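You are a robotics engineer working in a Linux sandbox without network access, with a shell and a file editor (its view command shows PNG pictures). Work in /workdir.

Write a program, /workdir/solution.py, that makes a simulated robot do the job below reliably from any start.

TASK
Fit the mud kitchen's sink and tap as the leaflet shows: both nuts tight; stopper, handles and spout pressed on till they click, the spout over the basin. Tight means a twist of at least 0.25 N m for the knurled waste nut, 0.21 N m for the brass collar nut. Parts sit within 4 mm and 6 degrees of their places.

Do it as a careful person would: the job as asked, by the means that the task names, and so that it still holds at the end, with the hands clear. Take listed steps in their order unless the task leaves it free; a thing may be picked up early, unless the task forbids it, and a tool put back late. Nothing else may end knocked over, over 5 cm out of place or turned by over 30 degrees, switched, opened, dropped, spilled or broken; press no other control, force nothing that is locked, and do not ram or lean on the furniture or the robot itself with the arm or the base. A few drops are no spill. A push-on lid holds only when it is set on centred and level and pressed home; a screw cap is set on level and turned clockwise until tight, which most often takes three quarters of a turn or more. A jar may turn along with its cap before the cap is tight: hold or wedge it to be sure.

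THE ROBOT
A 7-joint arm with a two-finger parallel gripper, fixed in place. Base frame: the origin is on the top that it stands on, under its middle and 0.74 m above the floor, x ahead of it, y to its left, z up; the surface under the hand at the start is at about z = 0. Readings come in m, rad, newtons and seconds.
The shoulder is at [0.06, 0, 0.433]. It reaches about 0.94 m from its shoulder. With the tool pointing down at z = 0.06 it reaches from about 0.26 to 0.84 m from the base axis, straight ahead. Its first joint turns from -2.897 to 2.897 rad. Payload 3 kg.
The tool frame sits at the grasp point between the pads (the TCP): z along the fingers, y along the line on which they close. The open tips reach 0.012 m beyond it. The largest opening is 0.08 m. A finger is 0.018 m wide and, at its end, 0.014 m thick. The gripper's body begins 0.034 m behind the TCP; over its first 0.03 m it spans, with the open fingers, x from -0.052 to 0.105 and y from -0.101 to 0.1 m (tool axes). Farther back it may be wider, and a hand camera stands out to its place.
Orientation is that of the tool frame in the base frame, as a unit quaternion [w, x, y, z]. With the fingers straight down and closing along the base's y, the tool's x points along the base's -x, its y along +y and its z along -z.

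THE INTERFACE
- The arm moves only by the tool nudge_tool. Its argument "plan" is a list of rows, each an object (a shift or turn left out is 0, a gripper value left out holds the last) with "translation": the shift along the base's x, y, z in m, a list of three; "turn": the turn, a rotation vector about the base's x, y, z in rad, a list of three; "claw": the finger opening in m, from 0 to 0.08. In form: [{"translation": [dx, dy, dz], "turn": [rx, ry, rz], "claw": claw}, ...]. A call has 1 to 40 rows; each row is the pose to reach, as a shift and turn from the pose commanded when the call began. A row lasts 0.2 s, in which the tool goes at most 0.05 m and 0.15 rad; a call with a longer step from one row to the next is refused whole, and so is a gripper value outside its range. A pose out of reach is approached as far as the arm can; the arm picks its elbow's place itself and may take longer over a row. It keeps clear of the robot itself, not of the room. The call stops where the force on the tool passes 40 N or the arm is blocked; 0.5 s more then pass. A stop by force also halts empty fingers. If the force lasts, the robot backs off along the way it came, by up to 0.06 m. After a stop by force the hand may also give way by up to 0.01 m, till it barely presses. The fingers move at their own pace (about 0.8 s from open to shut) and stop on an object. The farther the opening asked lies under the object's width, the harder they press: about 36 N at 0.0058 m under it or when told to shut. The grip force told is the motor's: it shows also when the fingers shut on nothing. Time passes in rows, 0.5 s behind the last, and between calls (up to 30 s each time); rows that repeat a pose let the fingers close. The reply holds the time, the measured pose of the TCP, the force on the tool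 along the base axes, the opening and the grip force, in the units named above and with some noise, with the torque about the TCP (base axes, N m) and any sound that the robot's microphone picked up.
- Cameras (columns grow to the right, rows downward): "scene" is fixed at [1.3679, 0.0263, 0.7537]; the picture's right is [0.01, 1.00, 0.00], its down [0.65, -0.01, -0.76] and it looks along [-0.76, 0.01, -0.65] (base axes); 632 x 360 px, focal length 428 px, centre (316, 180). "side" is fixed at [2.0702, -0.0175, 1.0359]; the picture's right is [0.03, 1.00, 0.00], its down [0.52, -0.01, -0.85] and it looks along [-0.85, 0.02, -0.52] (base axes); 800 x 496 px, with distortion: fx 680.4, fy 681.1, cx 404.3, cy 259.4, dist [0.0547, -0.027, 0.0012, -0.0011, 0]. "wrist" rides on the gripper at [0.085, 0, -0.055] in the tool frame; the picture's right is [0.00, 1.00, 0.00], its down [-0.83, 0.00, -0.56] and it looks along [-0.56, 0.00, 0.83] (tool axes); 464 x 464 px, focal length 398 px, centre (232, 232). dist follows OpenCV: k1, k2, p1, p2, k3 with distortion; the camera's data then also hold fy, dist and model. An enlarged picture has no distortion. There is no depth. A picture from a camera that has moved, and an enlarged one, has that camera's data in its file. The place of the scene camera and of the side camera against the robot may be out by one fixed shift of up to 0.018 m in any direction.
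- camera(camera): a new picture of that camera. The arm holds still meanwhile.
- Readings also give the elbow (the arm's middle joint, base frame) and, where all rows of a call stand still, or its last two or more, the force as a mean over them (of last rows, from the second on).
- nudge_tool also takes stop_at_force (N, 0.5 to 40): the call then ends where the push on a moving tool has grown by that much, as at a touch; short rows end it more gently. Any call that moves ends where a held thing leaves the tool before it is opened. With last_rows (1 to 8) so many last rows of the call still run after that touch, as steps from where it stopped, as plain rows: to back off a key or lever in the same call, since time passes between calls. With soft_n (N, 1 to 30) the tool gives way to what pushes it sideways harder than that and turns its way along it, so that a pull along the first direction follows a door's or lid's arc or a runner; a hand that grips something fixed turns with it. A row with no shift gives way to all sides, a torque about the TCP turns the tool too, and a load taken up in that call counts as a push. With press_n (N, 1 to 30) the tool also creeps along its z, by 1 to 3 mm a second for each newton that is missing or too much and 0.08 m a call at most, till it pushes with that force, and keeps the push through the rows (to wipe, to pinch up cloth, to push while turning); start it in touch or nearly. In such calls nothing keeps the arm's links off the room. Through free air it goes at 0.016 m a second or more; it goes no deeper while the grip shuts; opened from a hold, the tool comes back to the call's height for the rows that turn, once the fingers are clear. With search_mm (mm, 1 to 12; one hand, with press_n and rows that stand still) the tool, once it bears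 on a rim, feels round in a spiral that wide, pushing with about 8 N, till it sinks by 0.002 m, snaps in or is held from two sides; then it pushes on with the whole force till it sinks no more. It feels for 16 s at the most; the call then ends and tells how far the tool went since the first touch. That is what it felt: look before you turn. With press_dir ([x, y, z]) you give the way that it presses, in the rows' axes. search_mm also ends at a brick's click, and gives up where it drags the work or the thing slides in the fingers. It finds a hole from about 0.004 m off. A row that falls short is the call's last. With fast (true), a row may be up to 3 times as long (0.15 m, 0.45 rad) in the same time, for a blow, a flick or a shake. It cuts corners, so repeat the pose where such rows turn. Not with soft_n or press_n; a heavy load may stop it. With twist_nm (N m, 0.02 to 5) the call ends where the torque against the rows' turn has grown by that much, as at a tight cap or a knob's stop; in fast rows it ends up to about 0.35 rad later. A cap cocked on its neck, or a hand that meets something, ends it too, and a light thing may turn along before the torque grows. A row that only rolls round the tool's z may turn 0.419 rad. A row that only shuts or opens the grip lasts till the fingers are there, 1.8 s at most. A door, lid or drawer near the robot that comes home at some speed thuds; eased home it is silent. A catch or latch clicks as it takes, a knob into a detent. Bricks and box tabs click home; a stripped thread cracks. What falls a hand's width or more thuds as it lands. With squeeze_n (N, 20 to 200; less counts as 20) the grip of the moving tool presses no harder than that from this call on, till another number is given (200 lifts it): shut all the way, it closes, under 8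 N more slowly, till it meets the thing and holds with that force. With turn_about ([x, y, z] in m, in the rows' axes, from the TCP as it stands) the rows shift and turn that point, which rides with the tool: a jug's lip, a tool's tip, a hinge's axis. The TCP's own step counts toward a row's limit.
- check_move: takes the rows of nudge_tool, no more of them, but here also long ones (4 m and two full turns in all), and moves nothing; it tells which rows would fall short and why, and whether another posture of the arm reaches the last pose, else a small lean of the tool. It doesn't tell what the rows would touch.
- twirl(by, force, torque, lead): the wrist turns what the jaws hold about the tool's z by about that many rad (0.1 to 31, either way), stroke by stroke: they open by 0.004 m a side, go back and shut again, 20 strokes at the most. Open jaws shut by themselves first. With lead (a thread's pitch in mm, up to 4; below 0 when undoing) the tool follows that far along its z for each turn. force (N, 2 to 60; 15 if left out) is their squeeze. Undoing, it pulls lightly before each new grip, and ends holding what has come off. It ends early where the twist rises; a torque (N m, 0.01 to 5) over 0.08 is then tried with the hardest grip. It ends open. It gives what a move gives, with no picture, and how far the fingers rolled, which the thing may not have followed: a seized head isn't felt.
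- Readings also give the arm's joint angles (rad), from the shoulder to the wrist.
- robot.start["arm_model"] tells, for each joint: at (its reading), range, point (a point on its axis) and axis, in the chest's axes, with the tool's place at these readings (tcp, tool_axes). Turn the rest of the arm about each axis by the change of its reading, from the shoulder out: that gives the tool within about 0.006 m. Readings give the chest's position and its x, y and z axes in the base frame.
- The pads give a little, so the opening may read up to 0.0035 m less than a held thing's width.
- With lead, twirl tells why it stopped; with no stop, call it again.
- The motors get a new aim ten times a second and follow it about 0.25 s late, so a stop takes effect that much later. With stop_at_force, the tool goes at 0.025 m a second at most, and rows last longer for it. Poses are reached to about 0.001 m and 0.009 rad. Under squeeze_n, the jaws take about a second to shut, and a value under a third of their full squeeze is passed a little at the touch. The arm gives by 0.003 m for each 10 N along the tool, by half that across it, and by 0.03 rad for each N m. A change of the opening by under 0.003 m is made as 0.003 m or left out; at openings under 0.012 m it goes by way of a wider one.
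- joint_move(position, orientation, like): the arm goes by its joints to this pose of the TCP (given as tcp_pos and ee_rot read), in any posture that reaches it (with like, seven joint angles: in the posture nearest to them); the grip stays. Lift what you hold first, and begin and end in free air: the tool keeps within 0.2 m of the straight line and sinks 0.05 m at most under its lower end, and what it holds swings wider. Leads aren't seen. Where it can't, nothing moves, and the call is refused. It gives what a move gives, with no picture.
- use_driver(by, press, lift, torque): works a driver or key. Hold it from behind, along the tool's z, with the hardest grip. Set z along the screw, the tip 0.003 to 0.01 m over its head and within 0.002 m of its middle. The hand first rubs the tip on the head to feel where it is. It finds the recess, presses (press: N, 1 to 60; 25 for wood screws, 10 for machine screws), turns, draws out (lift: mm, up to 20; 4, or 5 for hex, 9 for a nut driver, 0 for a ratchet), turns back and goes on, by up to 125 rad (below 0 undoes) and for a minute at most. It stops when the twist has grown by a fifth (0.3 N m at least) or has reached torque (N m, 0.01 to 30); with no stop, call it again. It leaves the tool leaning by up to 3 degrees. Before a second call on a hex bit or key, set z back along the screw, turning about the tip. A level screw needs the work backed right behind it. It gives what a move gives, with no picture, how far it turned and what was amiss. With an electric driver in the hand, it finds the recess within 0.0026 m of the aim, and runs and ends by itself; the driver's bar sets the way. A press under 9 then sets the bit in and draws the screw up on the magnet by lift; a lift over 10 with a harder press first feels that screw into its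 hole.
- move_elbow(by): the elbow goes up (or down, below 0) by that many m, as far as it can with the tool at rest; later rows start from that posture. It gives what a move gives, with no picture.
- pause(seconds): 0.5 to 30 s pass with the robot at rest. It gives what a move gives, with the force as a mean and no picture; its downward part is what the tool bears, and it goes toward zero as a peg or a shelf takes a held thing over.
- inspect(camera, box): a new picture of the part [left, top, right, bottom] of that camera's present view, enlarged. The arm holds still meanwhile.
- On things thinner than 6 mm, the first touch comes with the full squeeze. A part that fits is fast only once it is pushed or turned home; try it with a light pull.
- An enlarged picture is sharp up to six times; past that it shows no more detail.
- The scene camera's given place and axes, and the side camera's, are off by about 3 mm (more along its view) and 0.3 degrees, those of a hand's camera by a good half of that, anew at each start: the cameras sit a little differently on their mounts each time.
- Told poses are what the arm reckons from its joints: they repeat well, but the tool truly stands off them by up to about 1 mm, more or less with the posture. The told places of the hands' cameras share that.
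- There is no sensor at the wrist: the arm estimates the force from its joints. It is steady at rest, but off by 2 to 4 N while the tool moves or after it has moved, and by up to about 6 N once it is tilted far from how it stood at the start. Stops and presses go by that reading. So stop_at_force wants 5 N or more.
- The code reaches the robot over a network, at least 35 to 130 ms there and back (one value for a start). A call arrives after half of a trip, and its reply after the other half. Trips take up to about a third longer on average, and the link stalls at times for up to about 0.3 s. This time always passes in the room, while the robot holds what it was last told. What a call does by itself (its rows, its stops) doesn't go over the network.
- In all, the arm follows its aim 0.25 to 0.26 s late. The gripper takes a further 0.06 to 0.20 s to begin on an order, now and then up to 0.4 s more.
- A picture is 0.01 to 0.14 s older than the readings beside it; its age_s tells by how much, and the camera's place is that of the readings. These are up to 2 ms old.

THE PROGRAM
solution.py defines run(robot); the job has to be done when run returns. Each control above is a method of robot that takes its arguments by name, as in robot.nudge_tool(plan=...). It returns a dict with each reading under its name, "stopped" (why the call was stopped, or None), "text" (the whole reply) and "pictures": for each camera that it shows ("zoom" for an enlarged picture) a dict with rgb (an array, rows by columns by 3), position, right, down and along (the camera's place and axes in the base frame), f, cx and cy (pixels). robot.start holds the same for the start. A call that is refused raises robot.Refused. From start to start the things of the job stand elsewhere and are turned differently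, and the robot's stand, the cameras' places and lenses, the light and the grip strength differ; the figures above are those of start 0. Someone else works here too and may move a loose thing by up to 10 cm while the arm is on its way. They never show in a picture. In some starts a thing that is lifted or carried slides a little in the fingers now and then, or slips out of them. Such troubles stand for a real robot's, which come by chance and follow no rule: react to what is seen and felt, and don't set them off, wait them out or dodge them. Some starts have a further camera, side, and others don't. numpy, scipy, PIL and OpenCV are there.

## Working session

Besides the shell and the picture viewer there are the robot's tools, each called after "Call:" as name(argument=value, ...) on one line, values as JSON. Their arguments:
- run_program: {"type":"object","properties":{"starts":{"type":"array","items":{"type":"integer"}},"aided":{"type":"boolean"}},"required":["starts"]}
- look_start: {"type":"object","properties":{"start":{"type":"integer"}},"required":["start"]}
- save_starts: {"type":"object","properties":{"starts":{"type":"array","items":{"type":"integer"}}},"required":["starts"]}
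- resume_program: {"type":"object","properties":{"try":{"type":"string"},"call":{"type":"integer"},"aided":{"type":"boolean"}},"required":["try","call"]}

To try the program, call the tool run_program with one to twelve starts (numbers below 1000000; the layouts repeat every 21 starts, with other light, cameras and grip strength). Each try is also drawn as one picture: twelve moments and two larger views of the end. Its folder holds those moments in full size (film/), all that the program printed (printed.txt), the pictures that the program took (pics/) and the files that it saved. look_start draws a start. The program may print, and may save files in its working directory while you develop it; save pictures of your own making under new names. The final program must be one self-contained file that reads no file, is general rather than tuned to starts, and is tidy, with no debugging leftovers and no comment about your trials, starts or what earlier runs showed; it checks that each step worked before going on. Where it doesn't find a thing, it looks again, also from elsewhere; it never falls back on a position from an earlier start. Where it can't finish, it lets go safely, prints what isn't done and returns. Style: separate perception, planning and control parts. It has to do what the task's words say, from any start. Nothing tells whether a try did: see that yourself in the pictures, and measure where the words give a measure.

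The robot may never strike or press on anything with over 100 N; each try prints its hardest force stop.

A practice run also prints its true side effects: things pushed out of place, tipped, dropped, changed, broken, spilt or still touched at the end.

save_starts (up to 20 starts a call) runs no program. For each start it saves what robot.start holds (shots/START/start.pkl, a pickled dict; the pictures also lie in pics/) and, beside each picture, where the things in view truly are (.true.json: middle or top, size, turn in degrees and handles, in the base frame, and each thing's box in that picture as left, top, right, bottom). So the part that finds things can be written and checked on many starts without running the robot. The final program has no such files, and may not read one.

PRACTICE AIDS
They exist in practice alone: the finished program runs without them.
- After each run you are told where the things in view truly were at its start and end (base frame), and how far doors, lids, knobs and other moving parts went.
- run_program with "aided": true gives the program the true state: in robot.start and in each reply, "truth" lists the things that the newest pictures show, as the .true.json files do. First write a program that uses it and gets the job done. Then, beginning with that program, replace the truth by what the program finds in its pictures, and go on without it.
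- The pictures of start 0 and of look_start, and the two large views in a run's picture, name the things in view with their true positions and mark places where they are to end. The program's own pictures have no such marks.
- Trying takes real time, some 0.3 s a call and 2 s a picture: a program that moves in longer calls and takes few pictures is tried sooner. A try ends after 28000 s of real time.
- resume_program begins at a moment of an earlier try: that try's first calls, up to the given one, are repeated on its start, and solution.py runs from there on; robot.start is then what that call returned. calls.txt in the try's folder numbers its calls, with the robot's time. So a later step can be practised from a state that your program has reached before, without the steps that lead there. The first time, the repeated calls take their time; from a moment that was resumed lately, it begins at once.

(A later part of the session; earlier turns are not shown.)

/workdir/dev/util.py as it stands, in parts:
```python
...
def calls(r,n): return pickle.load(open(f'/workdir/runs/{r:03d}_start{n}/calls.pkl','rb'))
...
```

```bash
cd /workdir; cat src/a_geometry.py src/b_world.py
```

```text
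"""Fits the mud kitchen's sink and tap in the order of the leaflet.

Geometry    poses, solids and the shapes of the parts, the worktop and the robot
Perception  finds shapes in the wrist camera's pictures, by colour first and then by edges
Planning    chooses grips, viewpoints and paths that are in reach and clear of things
Control     moves the arm and the fingers and takes the pictures
The job     the steps of the leaflet, each one checked before the next begins

Poses are 4 x 4 matrices; units are metres, radians and newtons unless a name says otherwise.
"""
import itertools
from dataclasses import dataclass, field
from functools import cached_property

import cv2
import numpy as np
from scipy.ndimage import gaussian_filter1d
from scipy.optimize import least_squares
from scipy.spatial.transform import Rotation

# ======================================================================================
# Geometry
# ======================================================================================

MM = 0.001
EX, EY, UP = np.eye(3)
inv = np.linalg.inv
norm = np.linalg.norm


class Trouble(Exception):
    """Something did not go as planned; the step may look afresh and try again."""


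def pose(shift=(0, 0, 0), turn=(0, 0, 0)):
    matrix = np.eye(4)
    matrix[:3, :3] = cv2.Rodrigues(np.array(turn, float))[0]
    matrix[:3, 3] = shift
    return matrix


def poses(changes):
    """A stack of poses from rows of six numbers: a shift and a turn."""
    matrices = np.tile(np.eye(4), (len(changes), 1, 1))
    matrices[:, :3, :3], matrices[:, :3, 3] = Rotation.from_rotvec(changes[:, 3:]).as_matrix(), changes[:, :3]
    return matrices


def level(position, yaw=0.0):
    return pose(position, (0, 0, yaw))


def place(frame):
    return frame[..., :3, 3]


def shifted(frame, shift):
    return pose(shift) @ frame


def carry(frame, points):
    """The points, given in the frame (or in each of a stack of frames), in the outer frame."""
    return points @ np.swapaxes(frame[..., :3, :3], -1, -2) + frame[..., None, :3, 3]


def spot(frame, x=0.0, y=0.0, z=0.0):
    return (frame @ (x, y, z, 1))[:3]


def turn_between(first, second):
    return Rotation.from_matrix(second[:3, :3] @ first[:3, :3].T).as_rotvec()


def blend(first, second, share):
    """The pose that lies this share of the way from the first to the second."""
    result = pose(turn=share * turn_between(first, second)) @ first
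    result[:3, 3] = place(first) + share * (place(second) - place(first))
    return result


def yaw_of(frame):
    return np.arctan2(frame[1, 0], frame[0, 0])


def tilt_of(frame):
    return np.arccos(min(1.0, abs(frame[2, 2])))


def wrap(angle, period=2 * np.pi):
    return (angle + period / 2) % period - period / 2


def unit(vectors):
    return vectors / np.maximum(norm(vectors, axis=-1, keepdims=True), 1e-12)


def heading(angle):
    return np.stack([np.cos(angle), np.sin(angle), np.zeros_like(angle)], -1)


def apart(first, second):
    """The level distance between two points."""
    return norm((np.asarray(first) - second)[..., :2], axis=-1)


def hand_down(position, yaw=0.0, pitch=0.0, roll=0.0):
    """A tool pose with the fingers down and the camera looking along the yaw.

    Pitch leans the hand away from its camera's side, roll leans it towards a finger."""
    upright = level(position, yaw) @ np.diag([-1.0, 1, -1, 1])
    return upright @ pose(turn=(roll, 0, 0)) @ pose(turn=(0, pitch, 0))


@dataclass
class Solid:
    """A box, widened all round its z axis by a radius and drilled along it by a bore."""
    low: np.ndarray
    high: np.ndarray
    radius: float = 0.0
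    bore: float = 0.0
    frame: np.ndarray = field(default_factory=pose)

    def at(self, frame):
        return Solid(self.low, self.high, self.radius, self.bore, frame @ self.frame)

    def ball(self):
        """The middle and the radius of a ball that holds the solid."""
        half = (self.high - self.low) / 2
        return spot(self.frame, *(self.low + half)), np.hypot(norm(half[:2]) + self.radius, half[2])

    def corners(self):
        rim = self.radius * heading(np.arange(12) * np.pi / 6)
        corners = np.array(list(itertools.product(*zip(self.low, self.high))))
        return carry(self.frame, (corners[:, None] + rim).reshape(-1, 3))

    def distance(self, points):
        local = (points - place(self.frame)) @ self.frame[:3, :3]
        x, y, z = np.moveaxis(np.maximum(self.low - local, local - self.high), -1, 0)
        side = np.hypot(x.clip(0), y.clip(0)) + np.maximum(x, y).clip(max=0) - self.radius
        if self.bore:
            side = np.maximum(side, self.bore - np.hypot(local[..., 0], local[..., 1]))
        return np.hypot(side.clip(0), z.clip(0)) + np.maximum(side, z).clip(max=0)

    def skin(self, pitch):
        """Points on the solid, about a pitch apart."""
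        def span(low, high):
            return np.linspace(low, high, 1 + int(np.ceil((high - low) / pitch)))

        if self.radius:
            rings = [r * heading(span(0, 2 * np.pi * r) / r) for r in span(max(self.bore, MM), self.radius)]
            points = np.vstack([np.vstack(rings) + z * UP for z in span(self.low[2], self.high[2])])
        else:
            points = np.array(list(itertools.product(*map(span, self.low, self.high))))
        points = carry(self.frame, points)
        return points[np.abs(self.distance(points)) < 0.1 * MM]


def box(xs, ys, zs, bore=0.0):
    """A box from three ranges in mm."""
    low, high = np.sort([xs, ys, zs]).T * MM
    return Solid(low, high, bore=bore * MM)


def drum(radius, zs, bore=0.0, at=(0, 0)):
    """An upright cylinder or ring, in mm."""
    return Solid(UP * zs[0] * MM, UP * zs[1] * MM, radius * MM, bore * MM, pose(np.r_[at, 0] * MM))


def rod(radius, start, end):
    """A cylinder between two points, in mm."""
    along = np.subtract(end, start)
    turn = Rotation.align_vectors([along], [UP])[0].as_rotvec()
    return drum(radius, (0, norm(along))).at(pose(np.multiply(start, MM), turn))


def distance_to(solids, points, within):
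    """Each point's distance from the nearest solid, as far as it lies under `within`."""
    flat = points.reshape(-1, 3)
    nearest = np.full(len(flat), float(within))
    low, high = flat.min(0), flat.max(0)
    for solid in solids:
        middle, reach = solid.ball()
        if norm(middle - middle.clip(low, high)) < reach + within:
            near = np.flatnonzero(((flat - middle) ** 2).sum(1) < (reach + within) ** 2)
            nearest[near] = np.minimum(nearest[near], solid.distance(flat[near]))
    return nearest.reshape(points.shape[:-1])


# An edge is a list of rows: a point, the direction there and, for a tube's outline, its radius.

def circle(radius, z, at=(0, 0)):
    angles = np.linspace(0, 2 * np.pi, int(np.clip(4 * radius, 24, 120)), endpoint=False)
    return np.c_[(radius * heading(angles) + (*at, z)) * MM, heading(angles + np.pi / 2), 0 * angles]


def line(*corners, tube=0.0, pitch=3.0):
    rows = []
    for start, end in zip(corners, corners[1:]):
        along = np.subtract(end, start)
        count = int(np.clip(norm(along) / pitch, 1, 40))
        rows += [[*(start + along * (i + 0.5) / count) * MM, *unit(along), tube * MM] for i in range(count)]
    return np.array(rows)


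def frame_edges(xs, ys, z):
    return line(*[(xs[i], ys[j], z) for i, j in ((0, 0), (1, 0), (1, 1), (0, 1), (0, 0))])


@dataclass
class Shape:
    """What a thing looks like, with the origin in the middle of its foot."""
    solids: list
    edges: list
    colour: str = ""
    top: float = 0.0          # height of the face that shows its colour
    period: float = 0.0       # the turn after which it looks the same; 0 for round things
    reversible: bool = False  # it is the same either way up

    def solids_at(self, frame):
        return [solid.at(frame) for solid in self.solids]

    def edges_at(self, frame):
        return [np.c_[carry(frame, rows[:, :3]), rows[:, 3:6] @ frame[:3, :3].T, rows[:, 6]] for rows in self.edges]

    def skin(self, pitch=8 * MM):
        return np.vstack([solid.skin(pitch) for solid in self.solids])

    def surface(self, count):
        """So many points spread over the outside, and the outward directions there."""
        skin = self.skin(2 * MM)
        skin = skin[np.random.default_rng(0).permutation(len(skin))[:8 * count]]
        probes = skin[:, None] + 0.3 * MM * np.vstack([np.eye(3), -np.eye(3)])
        depths = distance_to(self.solids, probes, MM)
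        outer = depths.max(1) > 0.15 * MM
        return skin[outer][:count], unit(depths[:, :3] - depths[:, 3:])[outer][:count]

    @cached_property
    def ball(self):
        """The shape's middle, and how far it reaches from there."""
        skin = self.skin()
        middle = (skin.min(0) + skin.max(0)) / 2
        return middle, norm(skin - middle, axis=1).max()

    def squared(self, frame):
        """Of the poses that look the same, one with z upwards and, if it is round, with y level."""
        if self.reversible and frame[2, 2] < 0:
            frame = frame @ pose(self.top * UP, np.pi * EX)
        if not self.period:
            frame = frame @ level((0, 0, 0), np.arctan2(frame[2, 1], frame[2, 0]))
        return frame


STEM_PITCH = 58


def nut_shape(radius, bore, height, colour):
    """A knurled ring whose rims are chamfered."""
    solids = [drum(radius - 0.3, (1, height - 0.8), bore + 0.2), drum(radius - 1, (0, height), bore + 1.2)]
    rims = ((radius - 0.8, height), (radius, height - 0.8), (bore + 1, height), (bore, height - 1), (radius - 0.2, 1))
    return Shape(solids, [circle(r, z) for r, z in rims], colour, height * MM, reversible=True)


def plate_shape(height, holes, chamfer, colour):
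    """The gasket or the bridge: a bar with a hole for each of the three stems."""
    centres = (-STEM_PITCH, 0, STEM_PITCH)
    solids = [box(xs, (-19, 19), (0, height), bore + chamfer / 2).at(pose((x * MM, 0, 0)))
              for x, xs, bore in zip(centres, ((-22, 29), (-29, 29), (-29, 22)), holes)]
    edges = [frame_edges((-80, 80), (-19, 19), z) for z in (0, height)]
    for x, bore in zip(centres, holes):
        edges += [circle(bore + chamfer, height, (x, 0)), circle(bore, height - chamfer if chamfer else 0, (x, 0))]
    return Shape(solids, edges, colour, height * MM, np.pi, reversible=True)


def handle_shape(colour):
    """A hub with a cross of four arms, whose edges are rounded."""
    corners = [(y, z) for y in (-3.5, 3.5) for z in (17, 22.5)]
    arm = [((11, *corner), (20, *corner)) for corner in corners]
    arm += [((20, *corners[i]), (20, *corners[j])) for i, j in ((0, 1), (1, 3), (3, 2), (2, 0))]
    edges = [line(*carry(level((0, 0, 0), k * np.pi / 2), np.array(ends)), tube=2, pitch=1.5)
             for k in range(4) for ends in arm]
    solids = [drum(10.8, (0, 11)), drum(9.5, (11, 24)), drum(8.7, (24, 26)),
              box((-21.3, 21.3), (-4.8, 4.8), (15.7, 23.9)), box((-4.8, 4.8), (-21.3, 21.3), (15.7, 23.9))]
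    return Shape(solids, edges + [circle(11, 1), circle(9, 26)], colour, 0.024, np.pi / 2)


def spout_shape():
    """The origin is under the socket and the nozzle lies along +x."""
    bend = np.linspace(0, np.pi / 2, 5)
    path = ([(0, 0, 31)] + [(37 - 37 * np.cos(a), 0, 70.5 + 37 * np.sin(a)) for a in bend]
            + [(67 + 18 * np.sin(a), 0, 89.5 + 18 * np.cos(a)) for a in bend] + [(85, 0, 73)])
    solids = [drum(11.7, (0, 19)), drum(8.5, (19, 31)), drum(9, (60, 72), at=(85, 0))]
    edges = [line(*path, tube=8), line((0, 0, 1), (0, 0, 18), tube=12, pitch=1.5),
             line((85, 0, 61), (85, 0, 71), tube=9.3, pitch=1.5), circle(12, 0), circle(12, 19.3),
             circle(9, 28.5), circle(9.3, 60, (85, 0)), circle(9.3, 72, (85, 0))]
    return Shape(solids + [rod(7.6, a, b) for a, b in zip(path, path[1:])], edges, "steel", 0.112, 2 * np.pi)


SHAPES = {
    "basin": Shape([drum(90.7, (59, 60.5), 80), drum(80, (45, 59), 77), drum(76.5, (30, 45), 73.5),
                    drum(73, (15, 30), 70), drum(69, (2.5, 15), 66), drum(65, (0, 2.5), 13.5)],
                   [circle(91, 60.2), circle(79.5, 60), circle(13.3, 2)], "steel", 0.06),
    "seal": Shape([drum(23.9, (0, 4), 13.1)], [circle(r, z) for r in (24, 13) for z in (0.2, 3.8)], "red", 0.004,
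                  reversible=True),
    "waste nut": nut_shape(23, 12.3, 18, "steel"),
    "stopper": Shape([drum(8.5, (0, 7)), drum(16.6, (7, 11.8)), drum(7.4, (11.8, 26)), drum(5.6, (26, 29))],
                     [circle(17, 7.3), circle(16.8, 12), circle(5.9, 29),
                      line((0, 0, 13), (0, 0, 26), tube=7.7, pitch=1.5)], "black", 0.012),
    "gasket": plate_shape(5, (7, 9.9, 7), 0, "black"),
    "bridge": plate_shape(20, (6.7, 9.7, 6.7), 1.1, "steel"),
    "collar nut": nut_shape(16, 9.25, 13, "brass"),
    "red handle": handle_shape("red"),
    "blue handle": handle_shape("blue"),
    "spout": spout_shape(),
}

# Between the fingers, which close along its y, the seal is oval.
SQUEEZED_SEAL = Shape(SHAPES["seal"].solids, [rows * (1, 0.91, 1, 1, 1, 1, 1) for rows in SHAPES["seal"].edges],
                      "red", 0.004)

# The seal is handed out on a wooden rest, the gasket and the spout on a wooden board.
REST_HEIGHT = {"seal": 0.0154, "gasket": 0.020, "spout": 0.0104}
SEAL_REST = [drum(50, (0, 8)), drum(30, (8, 16))]
BOARD = [box((-105, 105), (-50, 50), (0, 10))] + [box((x - 4, x + 4), (-7, 48), (10, 20)) for x in (-10, 50)]
SPOUT_ON_BOARD = pose((-0.081, -0.028, REST_HEIGHT["spout"]), (0, 0.03, 0))
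BOARD_WITH_SPOUT = Shape(
    BOARD + SHAPES["spout"].solids_at(SPOUT_ON_BOARD),
    [frame_edges((-105, 105), (-50, 50), 10)] + SHAPES["spout"].edges_at(SPOUT_ON_BOARD),
    "no table", 0.01, 2 * np.pi)

# The leaflet leans back from its front edge, which lies along y; it faces +x.
LEAFLET_TOP = (-153, 265)
LEAFLET = Shape(
    [box((-193, 0), (-210, 210), (0, 6))]
    + [box((-193 + 30 * k / 8, LEAFLET_TOP[0] * k / 8 - 6), (-210, 210), (33 * k, 33 * k + 33)) for k in range(8)],
    [line((0, -210, 0), (0, 210, 0), (LEAFLET_TOP[0], 210, LEAFLET_TOP[1]),
          (LEAFLET_TOP[0], -210, LEAFLET_TOP[1]), (0, -210, 0))], period=2 * np.pi)


# The worktop's frame: the origin is on the table under the drain, x points to the front
# and y to the side of the blue dot.
DECK = 94
STEM_LINE = -136
DOTS = {"red": -100, "blue": 100}
DOT_RADIUS = 7.8
DECK_X, DECK_Y = (-174, 106), (-160, 160)
STEMS = (-STEM_PITCH, STEM_PITCH)

WORKTOP = Shape(
    [box(DECK_X, DECK_Y, (76, DECK), bore=81.5), box(DECK_X, DECK_Y, (0, 76), bore=100),
     drum(26, (0, 35.5)), drum(12, (35.5, 51)), drum(8, (DECK, 116), at=(STEM_LINE, 0)),
     drum(9, (116, 135), at=(STEM_LINE, 0)), drum(6, (135, 151), at=(STEM_LINE, 0))]
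    + [drum(r, zs, at=(STEM_LINE, y)) for y in STEMS for r, zs in ((6, (DECK, 124)), (4, (124, 134)))]
    + [drum(DOT_RADIUS, (DECK, DECK + 0.1), at=(STEM_LINE, y)) for y in DOTS.values()],
    [circle(DOT_RADIUS, DECK, (STEM_LINE, y)) for y in DOTS.values()]
    + [line((STEM_LINE, y, 98), (STEM_LINE, y, 121), tube=6) for y in STEMS]
    + [line((STEM_LINE, y, 125), (STEM_LINE, y, 133), tube=4, pitch=1) for y in STEMS]
    + [line((STEM_LINE, 0, 137), (STEM_LINE, 0, 150), tube=6, pitch=1)]
    + [circle(81.5, DECK), circle(26, 35.5), circle(8.7, 51), frame_edges(DECK_X, DECK_Y, DECK)])


@dataclass
class Part:
    """Where a part belongs and how it is held, in mm. Heights are those of its foot."""
    seat: tuple               # its place at the end, in the worktop's frame
    over: float               # the top of what it goes over or into
    entry: float              # where the close fit begins
    set_on: float             # how far down it goes without force
    grip: float               # the TCP's height above its foot
    opening: float            # of the fingers before they shut on it
    width: float              # that the fingers read when they hold it
    fixing: str = "release"
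    turn: float = 0.0         # of its seat against the worktop
    torque: float = 0.0       # N m, with a margin over what counts as tight
    cant: float = 0.0         # it goes in tipped away from the fingers by this angle


PARTS = {
    "basin": Part((0, 0, 36), DECK, 63, 59, 46.5, 45, 4.5, "centre", cant=0.1),
    "seal": Part((0, 0, 38.5), 51, 51, 50, 13.3, 65, 43.4),
    "waste nut": Part((0, 0, 43), 51, 52, 51, 21, 62, 44, "screw", torque=0.35),
    "stopper": Part((0, 0, 54), 61, 61, 55.5, 27, 48, 14.5, "click"),
    "gasket": Part((STEM_LINE, 0, DECK), 151, 135, 132, 6, 56, 37, "flatten", np.pi / 2),
    "bridge": Part((STEM_LINE, 0, 99), 151, 135, 99, 23, 60, 37.5, turn=np.pi / 2),
    "collar nut": Part((STEM_LINE, 0, 119), 151, 135, 128, 14, 50, 30.5, "screw", torque=0.3),
    "red handle": Part((STEM_LINE, STEMS[0], 122), 134, 134, 123.5, 20, 60, 32, "click"),
    "blue handle": Part((STEM_LINE, STEMS[1], 122), 134, 134, 123.5, 20, 60, 32, "click"),
    "spout": Part((STEM_LINE, 0, 134.5), 151, 151, 136, 83, 50, 15, "click"),
}

TABLE = box((-2000, 2000), (-2000, 2000), (-50, 0))
ROBOT_STAND = [box((-210, 140), (-130, 220), (68, 100)), drum(85, (0, 520), at=(60, 0)),
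               drum(38, (0, 1200), at=(-170, 170))]

# The hand, in the tool's frame: body, counterweight, camera with its arm, flange, cable.
HAND = [box((-19, 19), (-102, 102), (-106, -34)), box((-52, -19), (-16, 16), (-82, -46)),
        box((75, 111), (-18, 18), (-85, -49)), box((19, 75), (-12, 12), (-100, -70)),
        drum(90, (-150, -112)), box((-15, 15), (60, 107), (-128, -85))]


def finger_solids(opening):
    """The two fingers in the tool's frame."""
    half = opening / MM / 2
    return [box((-wide, wide), (side * (half + inner), side * (half + outer)), zs) for side in (-1, 1)
            for wide, inner, outer, zs in ((9.5, 0, 14.5, (-7, 12)), (10, 3, 20, (-22, -7)),
                                           (10.5, 3, 25.5, (-35, -22)))]
```

```bash
cd /workdir; cat src/d_finders.py; cat dev/mk.sh dev/build.sh dev/r1.py dev/e6.py dev/mk6.sh dev/ed.py dev/sum.sh dev/t.sh; ls dev runs | head -150
```

```text
def find_worktop(view):
    """The worktop's pose from its red and blue dots, or None."""
    def dots(colour):
        _, _, stats, middles = cv2.connectedComponentsWithStats((view.colour(colour) > 0.4).astype(np.uint8))
        points = view.on_level(middles + 0.5, DECK * MM)
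        radii = np.sqrt(stats[:, cv2.CC_STAT_AREA] / np.pi) * view.pixel_size(points)
        return points[np.abs(radii / MM - DOT_RADIUS) < 3.5]

    results = []
    for red, blue in itertools.product(dots("red"), dots("blue")):
        if abs(apart(red, blue) / MM - (DOTS["blue"] - DOTS["red"])) < 10:
            yaw = np.arctan2(red[0] - blue[0], blue[1] - red[1])
            frame = level((red + blue) / 2, yaw) @ pose((-STEM_LINE * MM, 0, -DECK * MM))
            results.append(fit(WORKTOP, frame, [view], (0.006, 0.006, 0, 0, 0, 0.03)))
    frame, support = max(results, key=lambda result: result[1], default=(None, 0))
    return frame if support > 0.4 else None


def calibrate(views, worktop, mount):
    """The worktop's pose and the camera's true mount, from views of the worktop all round."""
    leeway = np.array([0.01, 0.01, 0, 0.002, 0.002, 0.03] + [0.004] * 3 + [0.006] * 3)

    def corrected(values):
        return np.array([worktop, mount]) @ poses((values * leeway).reshape(2, 6))

    def misses(values):
        frame, camera = corrected(values)
        return np.concatenate([((o.view.project(carry(frame, o.points), o.view.tool @ camera) - targets)
                                * normals).sum(1) * weights for o, (targets, normals, weights) in found] + [values])

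    values = np.zeros(12)
    for reach in (10, 6, 4, 3, 2, 2):
        frame, camera = corrected(values)
        for view in views:
            view.camera = view.tool @ camera
        found = [(o, o.match(frame, reach)) for o in outlines_of(WORKTOP, frame, views)]
        values = least_squares(misses, values, loss="cauchy", f_scale=reach / 4).x
    return corrected(values)


def find_leaflet(views, worktop):
    """The leaflet stands behind the worktop; it is told by the table's colour round its face."""
    def face(across, up):
        return np.array([(LEAFLET_TOP[0] * u, y, LEAFLET_TOP[1] * u) for y in across for u in up]) * MM

    width, height = np.linspace(-195, 195, 9), np.linspace(0.05, 0.95, 6)
    inner = np.vstack([face(width, (0.05, 0.5, 0.95)), face((-195, 195), height)])
    outer = np.vstack([face(width, (0,)) + 0.015 * EX, face((-225, 225), height)])
    frames = np.array([worktop @ level((x, y, 0), yaw) for x in np.arange(-0.42, -0.15, 0.01)
                       for y in np.arange(-0.22, 0.221, 0.01) for yaw in np.arange(-0.6, 0.61, 0.05)])
    merit = 0
    for view in views:
        table = view.colour("table") - 0.5
        table[view.covered(finger_solids(view.opening), view.tool) | view.covered(WORKTOP.solids, worktop)] = 0
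        table = cv2.copyMakeBorder(table[1:-1, 1:-1], 1, 1, 1, 1, cv2.BORDER_CONSTANT, value=0)
        merit += (view.sample(table, view.project(carry(frames, outer))).mean(1)
                  - view.sample(table, view.project(carry(frames, inner))).mean(1))
    screens = WORKTOP.solids_at(worktop)
    return fit(LEAFLET, frames[np.argmax(merit)], views, (0.012, 0.015, 0, 0, 0, 0.05), screens=screens)


CELL = 2 * MM


def stencils(shape):
    """For each way that the shape may be turned: its area seen from above, and a band round it."""
    skin = shape.skin(CELL)
    reach = apart(skin, 0).max()
    middle = int(reach / CELL) + 8
    for yaw in np.arange(0, min(shape.period, np.pi) or 1e-3, 0.008 / reach):
        area = np.zeros((2 * middle + 1,) * 2, np.float32)
        area[tuple(np.round(carry(level((0, 0, 0), yaw), skin)[:, :2] / CELL).astype(int).T + middle)] = 1
        area = cv2.morphologyEx(area, cv2.MORPH_CLOSE, np.ones((2, 2)), anchor=(0, 0))
        band = cv2.dilate(area, np.ones((11, 11))) - cv2.dilate(area, np.ones((3, 3)))
        yield yaw, area / area.sum(), band / band.sum()


def colour_matches(shape, view, height, possible, count=3):
    """The best places (match, pose) for the shape, standing at that height, going by its colour."""
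    middle = view.on_level(view.centre, height + shape.top)
    steps = np.arange(-0.8, 0.8, CELL / norm(middle - place(view.camera))) * norm(middle - place(view.camera))
    cells = middle + steps[:, None, None] * EX + steps[None, :, None] * EY
    pixels = view.project(cells)
    shown = view.holds(pixels) & (view.sample(view.finger_mask(), pixels) < 0.5)
    colour = view.sample(view.colour(shape.colour), pixels) * shown
    doubt = np.where(shown, colour, 0.5).astype(np.float32)
    yaws, matches = [], []
    for yaw, area, band in stencils(shape):
        yaws.append(yaw)
        matches.append(cv2.filter2D(colour, -1, area) * (1 - cv2.filter2D(doubt, -1, band)) ** 2)
    best, which = np.max(matches, 0) * possible(cells - shape.top * UP), np.argmax(matches, 0)
    results = []
    for _ in range(count):
        cell = np.unravel_index(best.argmax(), best.shape)
        results.append((best[cell], level(cells[cell] - shape.top * UP, yaws[which[cell]])))
        best[apart(cells, cells[cell]) < 0.03] = 0
    return results


def find_part(shape, views, height, screens, possible):
    """The likeliest pose for an upright part, and its merit from 0 to 1."""
    matches = [(match, frame, view) for view in views
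               for match, frame in colour_matches(shape, view, height, possible) if match > 0.15]
    turn = 0.012 / apart(shape.skin(), 0).max() if shape.period else 0
    best = None, 0.0
    for match, frame, view in sorted(matches, key=lambda entry: -entry[0])[:5]:
        for yaw in (0, np.pi) if shape.period > np.pi else (0,):
            found, support = fit(shape, frame @ level((0, 0, 0), yaw), [view], (0.005, 0.005, 0, 0, 0, turn),
                                 screens=screens)
            if (merit := support * np.sqrt(match)) > best[1]:
                best = found, merit
    return best


NEUTRAL = 0.35            # the colour match that speaks neither for a pose nor against it


def patches(view, colour):
    """For each patch of the colour map: its middle pixel, its mask, its width and the side of its area."""
    mask = cv2.morphologyEx((colour > 0.4).astype(np.uint8), cv2.MORPH_CLOSE, np.ones((7, 7)))
    count, labels, stats, middles = cv2.connectedComponentsWithStats(mask)
    for label in range(1, count):
        pixel = view.pixel_size(view.on_level(middles[label], 0.04))
        yield middles[label], labels == label, norm(stats[label, 2:4]) * pixel, np.sqrt(stats[label, 4]) * pixel


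def find_lying(shape, target, views, colours, screens):
    """The pose of a part that lies near the target in whatever way, and its merit from 0 to 1.

    Chrome shows its colour only where it faces the sky. So the upward faces are first brought
    onto as much of the colour as they can cover in all of the views, and then the edges are fitted."""
    skin, normals = shape.surface(240)
    middle = pose(shape.ball[0])
    levers = np.array([np.sqrt(np.mean(np.cross(skin - place(middle), axis) ** 2) * 3) for axis in np.eye(3)])
    spread = np.r_[1, 1, 1, 1 / levers * (1, 1, bool(shape.period))]

    def match(stack):
        """How much each point faces upwards, and how well it has the colour."""
        points = carry(stack, skin)
        return ramp(stack[..., 2, :3] @ normals.T, 0.3, 1), np.mean(
            [view.sample(colour, view.project(points)) for view, colour in zip(views, colours)], 0)

    def cover(stack, _):
        upward, colour = match(stack)
        under_table = -(stack[:, 2, :3] @ skin.T).min(1) - stack[:, 2, 3] - MM
        return (upward * (colour - NEUTRAL)).mean(1) - 10 * under_table.clip(0)

    def alike(first, second):
        return distance_to(shape.solids, carry(inv(first) @ second, skin), 0.01).max() < 4 * MM

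    tips = [(0, 0, 0), np.pi * EX] + [side * np.pi / 2 * axis for side in (-1, 1) for axis in (EX, EY)]
    turns = [level((0, 0, 0), yaw) @ pose(turn=tip) for tip in tips for yaw in np.arange(0, 2 * np.pi, 0.7)]
    turns += list(poses(np.c_[np.zeros((40, 3)), Rotation.random(40, 0).as_rotvec()]))
    frames = pose(target) @ np.array(turns) @ inv(middle)
    frames = climb(cover, frames, middle, spread * (1, 1, 1, 0, 0, 0), (0.02, 0.01, 0.005), 20)
    frames = climb(cover, frames, middle, spread, np.geomspace(0.007, 0.0007, 12), 20)
    best = None, 0.0
    for frame in distinct(frames, alike, 14):
        frame, support = fit(shape, frame, views, 0.002 * spread, frame @ middle, screens)
        upward, colour = match(frame[None])
        sunk = -distance_to(screens, carry(frame, skin), 0).min()
        merit = support * ramp(np.average(colour, weights=upward), 0.1, 0.7) ** 0.5 * ramp(sunk, 0.012, 0.002)
        if merit > best[1]:
            best = frame, merit
    return best


def colour_share(shape, frame, view, screens=()):
    """How well the part has its colour if it stands at that pose: its top, or the whole of it."""
    skin = shape.skin(4 * MM)
    skin = skin[view.sees(carry(frame, skin), shape.solids_at(frame) + list(screens))]
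    if not len(skin):
        return 0.0
    match = view.sample(view.colour(shape.colour), view.project(carry(frame, skin))[None])[0]
    on_top = np.abs(skin[:, 2] - shape.top) < 2.5 * MM
    return max(match.mean(), match[on_top].mean() if on_top.sum() >= 3 else 0.0)


class Scene:
    """What has been seen: the worktop, the leaflet, the wooden rests and the parts."""

    def __init__(self):
        self.worktop = None
        self.parts = {}
        self.others = {"unexplored": [box((-2000, 2000), (-2000, 2000), (0, 280))]}
        self.last_seen = {}       # where the parts that are missing were last
        self.bare_spots = []      # places on the table that parts were handed out on

    def solids(self, without=None):
        parts = [SHAPES[name].solids_at(frame) for name, frame in self.parts.items() if name != without]
        return sum([*self.others.values(), *parts], [TABLE])

    def screens(self, without=None):
        return [solid for key, solids in self.others.items() if key != "unexplored" for solid in solids] + [
            solid for name, frame in self.parts.items() if name != without for solid in SHAPES[name].solids_at(frame)]

    def set_worktop(self, frame):
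        self.worktop, self.others["worktop"] = frame, WORKTOP.solids_at(frame)

    def seat(self, name, height=None):
        x, y, z = PARTS[name].seat
        return self.worktop @ level(np.array([x, y, z if height is None else height]) * MM, PARTS[name].turn)

    def offset(self, name):
        """How far the part is from its seat: sideways, upwards and by its angle."""
        frame, period = inv(self.seat(name)) @ self.parts[name], SHAPES[name].period
        turn = abs(wrap(yaw_of(frame), period)) if period else 0
        return apart(place(frame), 0), frame[2, 3], max(tilt_of(frame), turn)

    def is_set_on(self, name):
        if name not in self.parts:
            return False
        aside, above, angle = self.offset(name)
        low = above < (PARTS[name].set_on - PARTS[name].seat[2] + 3) * MM
        return low and (aside < 0.02 if name == "basin" else aside < 4 * MM and angle < 0.15)

    def is_home(self, name):
        """The seal may still sit up its tube; the nut takes it down."""
        aside, above, angle = self.offset(name)
        return self.is_set_on(name) and aside < 4 * MM and (name == "seal" or above < 3 * MM and angle < 0.07)

    def lose(self, name):
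        if name in self.parts:
            self.last_seen[name] = spot(self.parts.pop(name), *SHAPES[name].ball[0])

    def in_bounds(self, points):
        x, y, _ = np.moveaxis(carry(inv(self.worktop), points), -1, 0)
        return (np.abs(x + 0.13) < 0.33) & (np.abs(y) < 0.65)

    def on_table(self, points):
        free = distance_to(self.others["worktop"] + self.others.get("leaflet", []), points * (1, 1, 0), 0.01) > 0.008
        return free & (apart(points, place(self.worktop)) > 0.12) & self.in_bounds(points)

    def put(self, name, frame):
        """Notes where a part is, and with it the wooden rest that it may be on."""
        self.parts[name] = frame
        if tilt_of(frame) < 0.1 and abs(frame[2, 3] - REST_HEIGHT.get(name, -1)) < 3 * MM:
            if name == "seal":
                self.others["seal rest"] = [solid.at(level(place(frame) * (1, 1, 0))) for solid in SEAL_REST]
            if name == "spout":
                board = level(place(frame), yaw_of(frame)) @ pose(-place(SPOUT_ON_BOARD))
                self.others["board"] = [solid.at(board) for solid in BOARD]

    def find_handed_out(self, name, views):
        """Looks all over the views for a part that stands as it was handed out."""
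        screens = self.others["worktop"] + self.others.get("leaflet", [])
        shape, height = (BOARD_WITH_SPOUT, 0) if name == "spout" else (SHAPES[name], REST_HEIGHT.get(name, 0))
        frame, merit = find_part(shape, views, height, screens, self.on_table)
        note("search", name, merit, frame)
        if merit < (0.45 if name == "spout" else 0.55):
            return False
        self.put(name, frame @ SPOUT_ON_BOARD if name == "spout" else frame)
        if name not in REST_HEIGHT:
            self.bare_spots.append(place(frame))
        return True

    def stray_colour(self, name, view):
        """Where the view shows the part's colour, other than on the things that are known."""
        hidden = view.covered(self.others["leaflet"] + ROBOT_STAND, pose()) | (view.finger_mask() > 0)
        things = [[solid] for solid in self.others["worktop"]]
        things += [self.others[key] for key in ("board", "seal rest") if key in self.others]
        things += [SHAPES[other].solids_at(frame) for other, frame in self.parts.items() if other != name]
        colour = np.where(hidden, np.float32(NEUTRAL), view.colour(SHAPES[name].colour) * view.foreign(things))
        for _, mask, width, _ in patches(view, colour):
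            if width > 6 * SHAPES[name].ball[1]:
                colour[mask] = NEUTRAL
        return colour

    def leads(self, name, view):
        """The places where the view may show a missing part, the likeliest first."""
        leads, radius = [], SHAPES[name].ball[1]
        for pixel, _, width, side in patches(view, self.stray_colour(name, view)):
            if width > 0.7 * radius and side > 0.25 * radius:
                ray = np.linspace(place(view.camera), view.on_level(pixel, 0), 200)
                point = ray[np.argmax(distance_to(self.solids(name), ray, 0.02) < 0.01)]
                if self.in_bounds(point):
                    away = apart(point, self.last_seen.get(name, point))
                    leads.append((abs(np.log(width / (2.4 * radius))) + away / 0.3, point))
        return [point for _, point in sorted(leads, key=lambda lead: lead[0])]

    def find_stray(self, name, target, views):
        """Looks for a part in views from round the target. It may have fallen over or onto something."""
        shape = SHAPES[name]
        colours = [self.stray_colour(name, view) for view in views]
        frame, merit = find_lying(shape, target, views, colours, self.screens(name))
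        note("stray", name, merit, frame, views)
        if merit < 0.5:
            return False
        frame = shape.squared(frame)
        if frame[2, 2] > np.cos(0.08) and abs(frame[2, 3]) < 2.5 * MM:
            frame = level(place(frame) * (1, 1, 0), yaw_of(frame))
        self.put(name, frame)
        return True

    def confirm(self, name, views, leeway, search=None, pivot=None, shape=None):
        """Looks for a part about where it was last known, and notes where it is."""
        shape, screens, frame = shape or SHAPES[name], self.screens(name), self.parts[name]
        pivot = level(place(frame), yaw_of(frame)) if pivot is None else pivot
        shows = np.r_[1, 1, 1, (np.abs(frame[:3, 2] @ pivot[:3, :3]) < 0.85) | bool(shape.period)]
        frame, support = fit(shape, frame, views, leeway * shows, pivot, screens, (search or leeway) * shows)
        colour = max(colour_share(shape, frame, view, screens) for view in views)
        note("confirm", name, support, colour, frame, self.parts[name], pivot, views)
        if support < 0.4 or colour < 0.3:
            return False
        self.parts[name] = frame
        return True
cd /workdir; sh dev/build.sh; cat dev/prog.py dev/harness.py dev/$1.py > solution.py; python -c "import ast;ast.parse(open('solution.py').read())"
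cd /workdir; cat src/[a-z]_*.py > dev/prog.py
_run=run
_inst=Fitter.install
def _install(s,name): say('=====',name); _inst(s,name)
Fitter.install=_install
def body(tap): _run(tap)
def run(robot): devrun(robot,body)
"""injected drops: the first carry of each part ends by opening the fingers on the way"""
import random as _rnd
def body(tap):
    f=Fitter(tap); f.survey(); rg=_rnd.Random(SEED+int(abs(f.scene.worktop[0,3])*1e6)); armed={n for n in DROPS}
    h=f.hand; follow=h.follow
    def bad_follow(tools,gaps,claw=None):
        if f.held in armed and len(tools)>5:
            armed.discard(f.held); k=max(1,int(len(tools)*rg.uniform(0.0,FAR_SHARE))); follow(tools[:k],gaps,claw)
            h.aim=h.tool; t=h.aim@pose(turn=(rg.gauss(0,.08),rg.gauss(0,.25),0)); h.run([blend(h.aim,t,s/6) for s in range(1,7)])
            say('EV drop',f.held,np.round(place(inv(f.scene.worktop)@h.tool)*1e3)); h.run([h.aim]*4,min(0.08,h.opening+0.02)); h.run([h.aim]*5,0.0434 if f.held=='seal' else 0)
            raise Trouble('dropped')
        follow(tools,gaps,claw)
    h.follow=bad_follow
    for name in NAMES:
        say('=====',name)
        try: f.install(name); say('EV fitted',name)
        except Trouble as t: say('EV FAILED',name,t); f.give_up()
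def run(robot): devrun(robot,body)
cd /workdir; sh dev/mk.sh e6; echo "SEED=$1; FAR_SHARE=$2; NAMES=list(PARTS)[$3]; DROPS=list(PARTS)[${4:-$3}]" >> solution.py
def sub(f,a,b,n=1):
    s=open(f).read(); assert a in s,(f,a); open(f,'w').write(s.replace(a,b) if n==0 else s.replace(a,b,n))
def between(f,a,b,new):
    s=open(f).read(); i=s.index(a); j=s.index(b,i) if b else len(s); open(f,'w').write(s[:i]+new+s[j:])
A,B,C,D,E,G,H=['/workdir/src/'+x for x in ('a_geometry.py','b_world.py','c_perception.py','d_finders.py','e_planning.py','g_control.py','h_job.py')]
cd /workdir; for d in runs/$1_start*; do echo "--- $d"; sed 's/  */ /g; s/\[ /[/g; s/confirm //; s/array//g; s/stopped in row/STOP/; s/q3.*q5 [-0-9.]*//; s/(the readings are from after.*//; s/stop_at_force/saf/; s/nudge //; s/; the commanded.*//' $d/say.txt | grep -v "is fitted" | grep -E '^#|sup 0\.[0-4]|col 0\.[0-4]|passed its limit|left the tool|REFUSED|Error|blocked|out of reach|thud|crack|search.* 0\.[0-5]|real time' | cut -c1-140; done
cd /workdir; sed -n "/===== ${2:-gasket}/,/===== ${3:-zzz}/p" runs/$1/say.txt | sed 's/  */ /g; s/\[ /[/g; s/confirm //; s/array//g; s/stopped in row/STOP/; s/the force on the tool changed by as much as was asked; the commanded.*//; s/q3.*q5 [-0-9.]*//; s/(the readings are from after.*//; s/stop_at_force/saf/; s/nudge //' | cut -c1-140 | grep -v -e File -e '~~~'
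dev:
W0.npy
W6.npy
build.sh
c6.npy
dbg.py
e1.py
e2.py
e3.py
e4.py
e5.py
e6.py
ed.py
harness.py
kin1.py
last.sh
lib0.py
lib1.py
m1.py
m10.py
m11.py
m2.py
m3.py
m4.py
m5.py
m6.py
m7.py
m8.py
m9.py
mk.sh
mk6.sh
mont.py
mount0.npy
mount6.npy
n1.py
n10.py
n11.py
n2.py
n3.py
n4.py
n5.py
n6.py
n7.py
n8.py
n9.py
notes.pkl
ov.py
p1.py
p2.py
p3.py
p4.py
p5.py
p6.py
p7.py
plan_all.py
prog.py
q1.py
q10.py
q11.py
q2.py
q3.py
q4.py
q5.py
q6.py
q7.py
q8.py
q9.py
r1.py
r2.py
rp.py
s.sh
say.txt
stray_43_12.pkl
sum.sh
t.sh
util.py
vis0.py

runs:
002_start13
003_start13
004_start6
005_start6
006_start6
007_start6
008_start6
009_start6
010_start6
011_start6
012_start6
013_start6
014_start6
015_start6
016_start6
017_start6
018_start6
019_start6
020_start6
021_start6
022_start6
023_start6
024_start6
025_start6
026_start6
027_start0
027_start1
027_start2
027_start3
027_start4
027_start5
027_start6
027_start7
027_start8
027_start9
028_start6
029_start0
029_start6
030_start0
031_start6
032_start0
032_start6
033_start0
033_start6
034_start0
034_start6
035_start0
035_start6
036_start6
037_start0
037_start6
038_start0
038_start6
039_start6
040_start1
040_start2
040_start3
040_start4
041_start1
041_start3
041_start5
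041_start7
042_start10
042_start11
042_start3
042_start7
042_start8
042_start9
043_start1
043_start12
```

```bash
cd /workdir; cat dev/harness.py dev/plan_all.py dev/dbg.py dev/q8.py dev/rp.py; ls shots | head -30; sh dev/sum.sh 042 | head -80
```

```text
import pickle as _pk
def say(*a):
    with open('say.txt','a') as f: print(*a,file=f)
np.set_printoptions(precision=3,suppress=True,linewidth=220)
class Tap:
    """records every call; replays an earlier record first if given"""
    def __init__(s,robot,replay=None,upto=0):
        s.r=robot; s.Refused=robot.Refused if robot else RuntimeError; s.log=[]; s.old=[]; s.start=robot.start if robot else None
        if replay:
            d=_pk.load(open(replay,'rb')); s.start=d['start']; s.old=d['calls'][:upto]
    def __getattr__(s,name):
        def f(**k):
            n=len(s.log)
            if n<len(s.old):
                nm,k0,r=s.old[n]
                assert nm==name,(n,nm,name)
                k=k0
            else:
                try: r=getattr(s.r,name)(**k)
                except s.Refused as e: r=e
            s.log.append((name,k,r))
            if isinstance(r,Exception): say(n+1,name,'REFUSED',r); raise r
            if 'tcp_pos' in r and name!='pause':
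                known=('clock','tcp_pos','ee_rot','wrist_force','moment','gripper_width','grasp_force','joint angles','elbow','chest position','chest axes',"joints allow a turn about the tool's z of",'mean force','stops so far')
                extra=[l[:160] for l in r['text'].split('\n') if l.split(':')[0] not in known]
                say('  ',n+1,name[:5],len(k.get('plan',[])),{a:b for a,b in k.items() if a not in('plan','like','position','orientation')} or '','t%.0f'%r['clock'],np.round(np.array(r['tcp_pos'])*1e3,1),'F',r['wrist_force'],'w',r['gripper_width'],'q3 %.2f q5 %.2f'%(r['joint angles'][2],r['joint angles'][4]),*extra)
            return r
        return f
    def save(s): _pk.dump(dict(start=s.start,calls=s.log),open('calls.pkl','wb'))
NOTES=[]; TAP=[None]
def _p(f): return np.round(place(f)*1e3,1)
def note(kind,*a):
    n=len(TAP[0].log) if TAP[0] else 0
    if kind=='confirm':
        name,sup,col,f,old,pivot,vs=a; R=(old if pivot is None else pivot)[:3,:3]
        NOTES.append((n,name,f,[v.camera for v in vs]))
        say('*',n,'confirm',name,'sup %.2f col %.2f'%(sup,col),_p(f),'d',np.round((place(f)-place(old))@R*1e3,1),'r',np.round(turn_between(old,f)@R,3))
    elif kind=='search': say('*',n,'search',a[0],'%.2f'%a[1],None if a[2] is None else (_p(a[2]),round(float(np.degrees(yaw_of(a[2]))))))
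    elif kind=='stray':
        nm,m,f,vs=a
        if f is not None: NOTES.append((n,nm,f,[v.camera for v in vs])); say('*',n,'stray',nm,'%.2f'%m,'mid',np.round(spot(f,*SHAPES[nm].ball[0])*1e3,1),'tilt %.0f'%np.degrees(np.arccos(np.clip(f[2,2],-1,1))),TRUTH(nm))
        else: say('*',n,'stray',nm,'none',TRUTH(nm))
    elif kind=='local': NOTES.append((n,'worktop',a[1],[a[3].camera])); say('*',n,'local %.2f'%a[0],np.round(place(inv(a[2])@a[1])*1e3,2))
    elif kind=='calibrated': say('*',n,'W',_p(a[0]),np.degrees(turn_between(np.eye(4),a[0])),'mount',_p(a[1])); NOTES.append((n,'calib',a[0],a[1]))
    elif kind=='leaflet': say('*',n,'leaflet %.2f'%a[0],_p(a[1]))
    else: say('*',n,kind,*[np.round(x,4) if isinstance(x,(float,tuple,np.ndarray)) else x for x in a])
def devrun(robot,body,replay=None,upto=0):
    import traceback,time,builtins
    tap=TAP[0]=Tap(robot,replay,upto); t=time.time()
    globals()['print']=lambda *a,**k: builtins.print(*a,**k) if k else say('#',*a)
    try: body(tap)
    except Exception: say(traceback.format_exc())
    finally:
        say('real time %.0f'%(time.time()-t)); tap.save(); _pk.dump(NOTES,open('notes.pkl','wb'))

def resumed(tap,done):
    """survey from the record, then go on from the present state"""
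    f=Fitter(tap); f.survey(); tap.old=[]; f.hand.reading=tap.r.start; f.hand.aim=f.hand.tool
    for n in done: f.scene.parts[n]=f.scene.seat(n)
    return f

TN={'basin':'small steel basin','seal':'red waste seal','waste nut':'knurled waste nut','stopper':'black sink stopper','gasket':'black tap gasket','bridge':'chrome tap bridge','collar nut':'brass collar nut','red handle':'red tap handle','blue handle':'blue tap handle','spout':'swan neck spout'}
def TRUTH(nm):
    for _,_,r in TAP[0].log[::-1][:3]:
        tt=r.get('truth') if isinstance(r,dict) else None
        if tt:
            tt=tt['things'] if isinstance(tt,dict) else tt
            e=[x for x in tt if x['name']==TN[nm]]
            if e: return 'true %s tilt %s'%(np.round(np.array(e[0]['centre'])*1e3).tolist(),e[0]['tilt'])
    return ''
from dbg import *
import time
def truth_scene(n):
    T=truth0(n); sc=Scene(); del sc.others['unexplored']
    st=pickle.load(open(f'/workdir/shots/{n}/start.pkl','rb'))
    return T,sc,st
if __name__=='__main__':
    for n in range(20):
        T=truth0(n); print(n,[k for k in list(TN.values())+['leaflet','ribbed seal rest','tap parts board'] if k not in T],end=' ')
    print(); print(truth0(1).get('leaflet')); print(json.load(open('/workdir/shots/1/pics/000_scene.true.json')).keys())
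"""state after the survey of a record"""
from util import *
import prog
class Rep:
    Refused=RuntimeError
    def __init__(s,r,n): d=calls(r,n); s.start=d['start']; s.c=d['calls']; s.i=0
    def __getattr__(s,name):
        def f(**k):
            nm,_,r=s.c[s.i]; s.i+=1; assert nm==name,(s.i,nm,name); return r
        return f
prog.note=lambda *a:None
def surveyed(r,n,done=0):
    f=Fitter(Rep(r,n)); f.survey()
    for nm in list(PARTS)[:done]: f.scene.parts[nm]=f.scene.seat(nm)
    return f
from dbg import *
import time
f=surveyed(41,1,4); sc=f.scene
for nm,T in [('red handle',pose((0,0,.026),np.pi*EY)),('red handle',pose((0,0,.0097),1.117*EY)@level((0,0,0),np.pi/4)),('spout',pose((0,0,.012),np.pi/2*EX)),('stopper',pose((0,0,.0208),2.147*EY))]:
  old=sc.parts[nm]
  for yaw in (0,1.5,3,4.5):
    sc.parts[nm]=level(sc.bare_spots[3],yaw)@T; t=time.time(); kept={k:sc.parts.pop(k) for k in ('bridge',)}
    g=f.planner.grip_to_set_on(f.hand.aim,sc,nm); kind='on'
    if g is None: g=f.planner.grip_to_set_down(f.hand.aim,sc,nm); kind='down'
    if g is None: print(nm,yaw,None); sc.parts.update(kept); continue
    s='%s %d %s pick tilt %.2f'%(nm,yaw,kind,tilt_of(sc.parts[nm]@g))
    if kind=='down':
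        r=f.planner.rest(f.hand.aim,sc,nm,g); p=r@inv(g); s+=' place tilt %.2f unrest %.2f fall %.1f'%(tilt_of(r),unrest(nm,p),carry(p,SHAPES[nm].skin())[:,2].min()*1e3)
    print(s,'%.1fs'%(time.time()-t)); sc.parts.update(kept)
  sc.parts[nm]=old
"""offline replay: rp.py run start [upto] ; runs the present code against a record"""
import sys,os; os.chdir('/workdir/dev'); 
if os.path.exists('say.txt'): os.remove('say.txt')
exec(open('/workdir/solution.py').read())
class R:
    Refused=RuntimeError; start=None
    def __getattr__(s,n):
        def f(**k): say('LIVE',n,{a:b for a,b in k.items() if a!='plan'},k.get('plan',[0])[-1]); raise SystemExit
        return f
Tap.save=lambda s:None
try: devrun(R(),body,f'/workdir/runs/{int(sys.argv[1]):03d}_start{sys.argv[2]}/calls.pkl',int(sys.argv[3]) if len(sys.argv)>3 else 10**6)
except SystemExit: pass
0
1
10
11
12
13
14
15
16
17
18
19
2
3
4
5
6
7
8
9
--- runs/042_start10
* 102 red handle sup 0.70 col 0.40 [508.2 297.4 150.1] d [0.1 -0. -1.4] r [0.006 -0.01 0. ]
EV bridge TROUBLE back a place is out of reach at [306. -101. 165.] dt 9.7 W [-136. -1. 186.]
 raise Trouble("a place is out of reach")
<run_path>.Trouble: a place is out of reach
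 raise Trouble("a place is out of reach")
<run_path>.Trouble: a place is out of reach
real time 202
--- runs/042_start11
181 joint_move REFUSED it found no way there; nothing moved
* 201 gasket sup 0.47 col 0.84 [136. 318.7 20. ] d [-2. -1.1 0. ] r [0. 0. -0.001]
 410 6 t686 [186.4 319.9 64.1] F [0.0, -1.0, -0.6] w 0.0204  STOP 6: the held thing left the tool
real time 647
--- runs/042_start3
 75 29 t140 [614.2 -376.7 120.7] F [-1.7, -0.6, 0.0] w 0.0  STOP 5: the held thing left the tool
 126 19 t224 [522.7 -13.8 203.9] F [-0.7, -1.6, -0.6] w 0.0  STOP 8: the held thing left the tool
* 313 blue handle sup 0.15 col 0.00 [397.7 342.6 -0.4] d [0.2 -0.1 0. ] r [-0. -0. -0.004]
real time 719
--- runs/042_start7
* 105 red handle sup 0.71 col 0.46 [499.6 -78.3 147.3] d [-0.3 -0.3 1. ] r [0.005 -0.015 0.002]
* 313 red handle sup 0.73 col 0.45 [499.4 -77.7 147.5] d [0.2 0.7 0.2] r [0.001 -0.008 0.001]
* 372 blue handle sup 0.71 col 0.48 [417.7 3.9 147.8] d [-0.6 0.3 0.2] r [0.001 -0.002 0.004]
real time 721
--- runs/042_start8
 127 14 t208 [80. 403.9 178.5] F [-0.2, 1.5, -2.0] w 0.0  heard: thud STOP 5: the held thing left the tool
real time 628
--- runs/042_start9
* 106 red handle sup 0.73 col 0.41 [297.1 -407.8 149.2] d [0.1 -0.3 -0.3] r [0.004 -0.011 0.003]
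* 163 blue handle sup 0.70 col 0.47 [297.4 -292.2 148.7] d [-0.6 -0.4 -0.2] r [0.005 0.006 -0.001]
* 312 red handle sup 0.73 col 0.41 [297.6 -407.8 148.6] d [-0.1 0.1 0.1] r [0.004 -0.017 0.003]
* 367 blue handle sup 0.70 col 0.46 [297.9 -291.7 148.9] d [0.3 -0.4 -0.1] r [0.003 -0.008 -0.001]
427 joint_move REFUSED it found no way there; nothing moved
432 joint_move REFUSED it found no way there; nothing moved
real time 690
```

```bash
cd /workdir/dev; cat util.py | head -40; python - <<'E'
from util import *
d=calls(43,1); prev=None
np.set_printoptions(precision=2,suppress=True,linewidth=200)
big=[i for i,(n,k,r) in enumerate(d['calls']) if isinstance(r,dict) and 'joint angles' in r and abs(r['joint angles'][4])>1.3]
print(len(d['calls']),big[:60])
E
```

```text
import sys,pickle,glob,json; sys.path.insert(0,'/workdir/dev')
import numpy as np, cv2
from prog import *
from vis0 import sheet
np.set_printoptions(precision=2,suppress=True,linewidth=200)
def L(r,n=6): return pickle.load(open(f'/workdir/runs/{r:03d}_start{n}/log.pkl','rb'))
def truth0(n):
    T={}
    for f in glob.glob(f'/workdir/shots/{n}/pics/*.true.json'):
        for t in json.load(open(f))['things']: T[t['name']]=t
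    return T
ca=unit(np.array([-0.5625,0,0.8268])); M0=np.eye(4); M0[:3,:3]=np.c_[[0,1,0],np.cross(ca,[0,1,0]),ca]; M0[:3,3]=[.085,0,-.055]
C6=np.array([1.41,0.59,0.48,2.89,1.17,0.63])*1e-3
M6=np.load('/workdir/dev/mount6.npy')
def V(e,M=M6):
    T=np.eye(4); T[:3,:3]=e['R']; T[:3,3]=e['p']; return View(e['pic'],T,e['w'],M)
def overlay(view,items,scale=1,crop=None,screens=()):
    im=view.rgb.copy(); o=np.zeros(2)
    if crop is not None:
        c,h=crop; o=np.clip(np.round(c-h),0,464-2*h).astype(int); im=im[o[1]:o[1]+2*h,o[0]:o[0]+2*h]; scale=scale*232/h
    im=cv2.resize(im,None,fx=scale,fy=scale,interpolation=cv2.INTER_CUBIC)
    for sh,T in items:
        ol=Outline(sh,T,view,screens)
        for u in (ol.pixels(T)-o)*scale-0.5: cv2.circle(im,tuple(np.round(u*16).astype(int).tolist()),14,(255,255,0),-1,cv2.LINE_AA,4)
    return im
TN={'basin':'small steel basin','seal':'red waste seal','waste nut':'knurled waste nut','stopper':'black sink stopper','gasket':'black tap gasket','bridge':'chrome tap bridge','collar nut':'brass collar nut','red handle':'red tap handle','blue handle':'blue tap handle','spout':'swan neck spout'}
def true_pose(T,name):
    t=T[TN[name]]
    if name=='spout':
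        g=T['black tap gasket']; u=heading(np.radians(t['yaw']+90))
        if (np.array(t['centre'])-g['centre'])@u<0: u=-u
        return level([*(np.array(t['centre'])+u*0.0405)[:2],0.01],np.arctan2(-u[1],-u[0]))
    return level([*t['centre'][:2],t['foot_top_z'][0]],np.radians(t['yaw']))
def calls(r,n): return pickle.load(open(f'/workdir/runs/{r:03d}_start{n}/calls.pkl','rb'))
def told_mount(start):
    p=start['pictures']['wrist']; return inv(tool_pose(start))@pose(p['position'],Rotation.from_matrix(np.c_[p['right'],p['down'],p['along']]).as_rotvec())
def views(r,n,M=None):
    d=calls(r,n); out=[]; last=d['start']; M=told_mount(last) if M is None else M
    for i,(name,k,rep) in enumerate(d['calls']):
        if isinstance(rep,Exception): continue
231 [36, 37, 38, 40, 41, 42, 44, 45, 46, 48, 49, 50, 51, 52, 53, 55, 56, 57, 58, 59, 60, 61, 62, 63, 64, 65, 66, 67, 68, 69, 70, 71, 72, 73, 74, 75, 76, 77, 78, 79, 80, 81, 82, 83, 84, 85, 86, 87, 88, 89, 90, 91, 92, 93, 94, 95, 96, 97, 98, 99]
```

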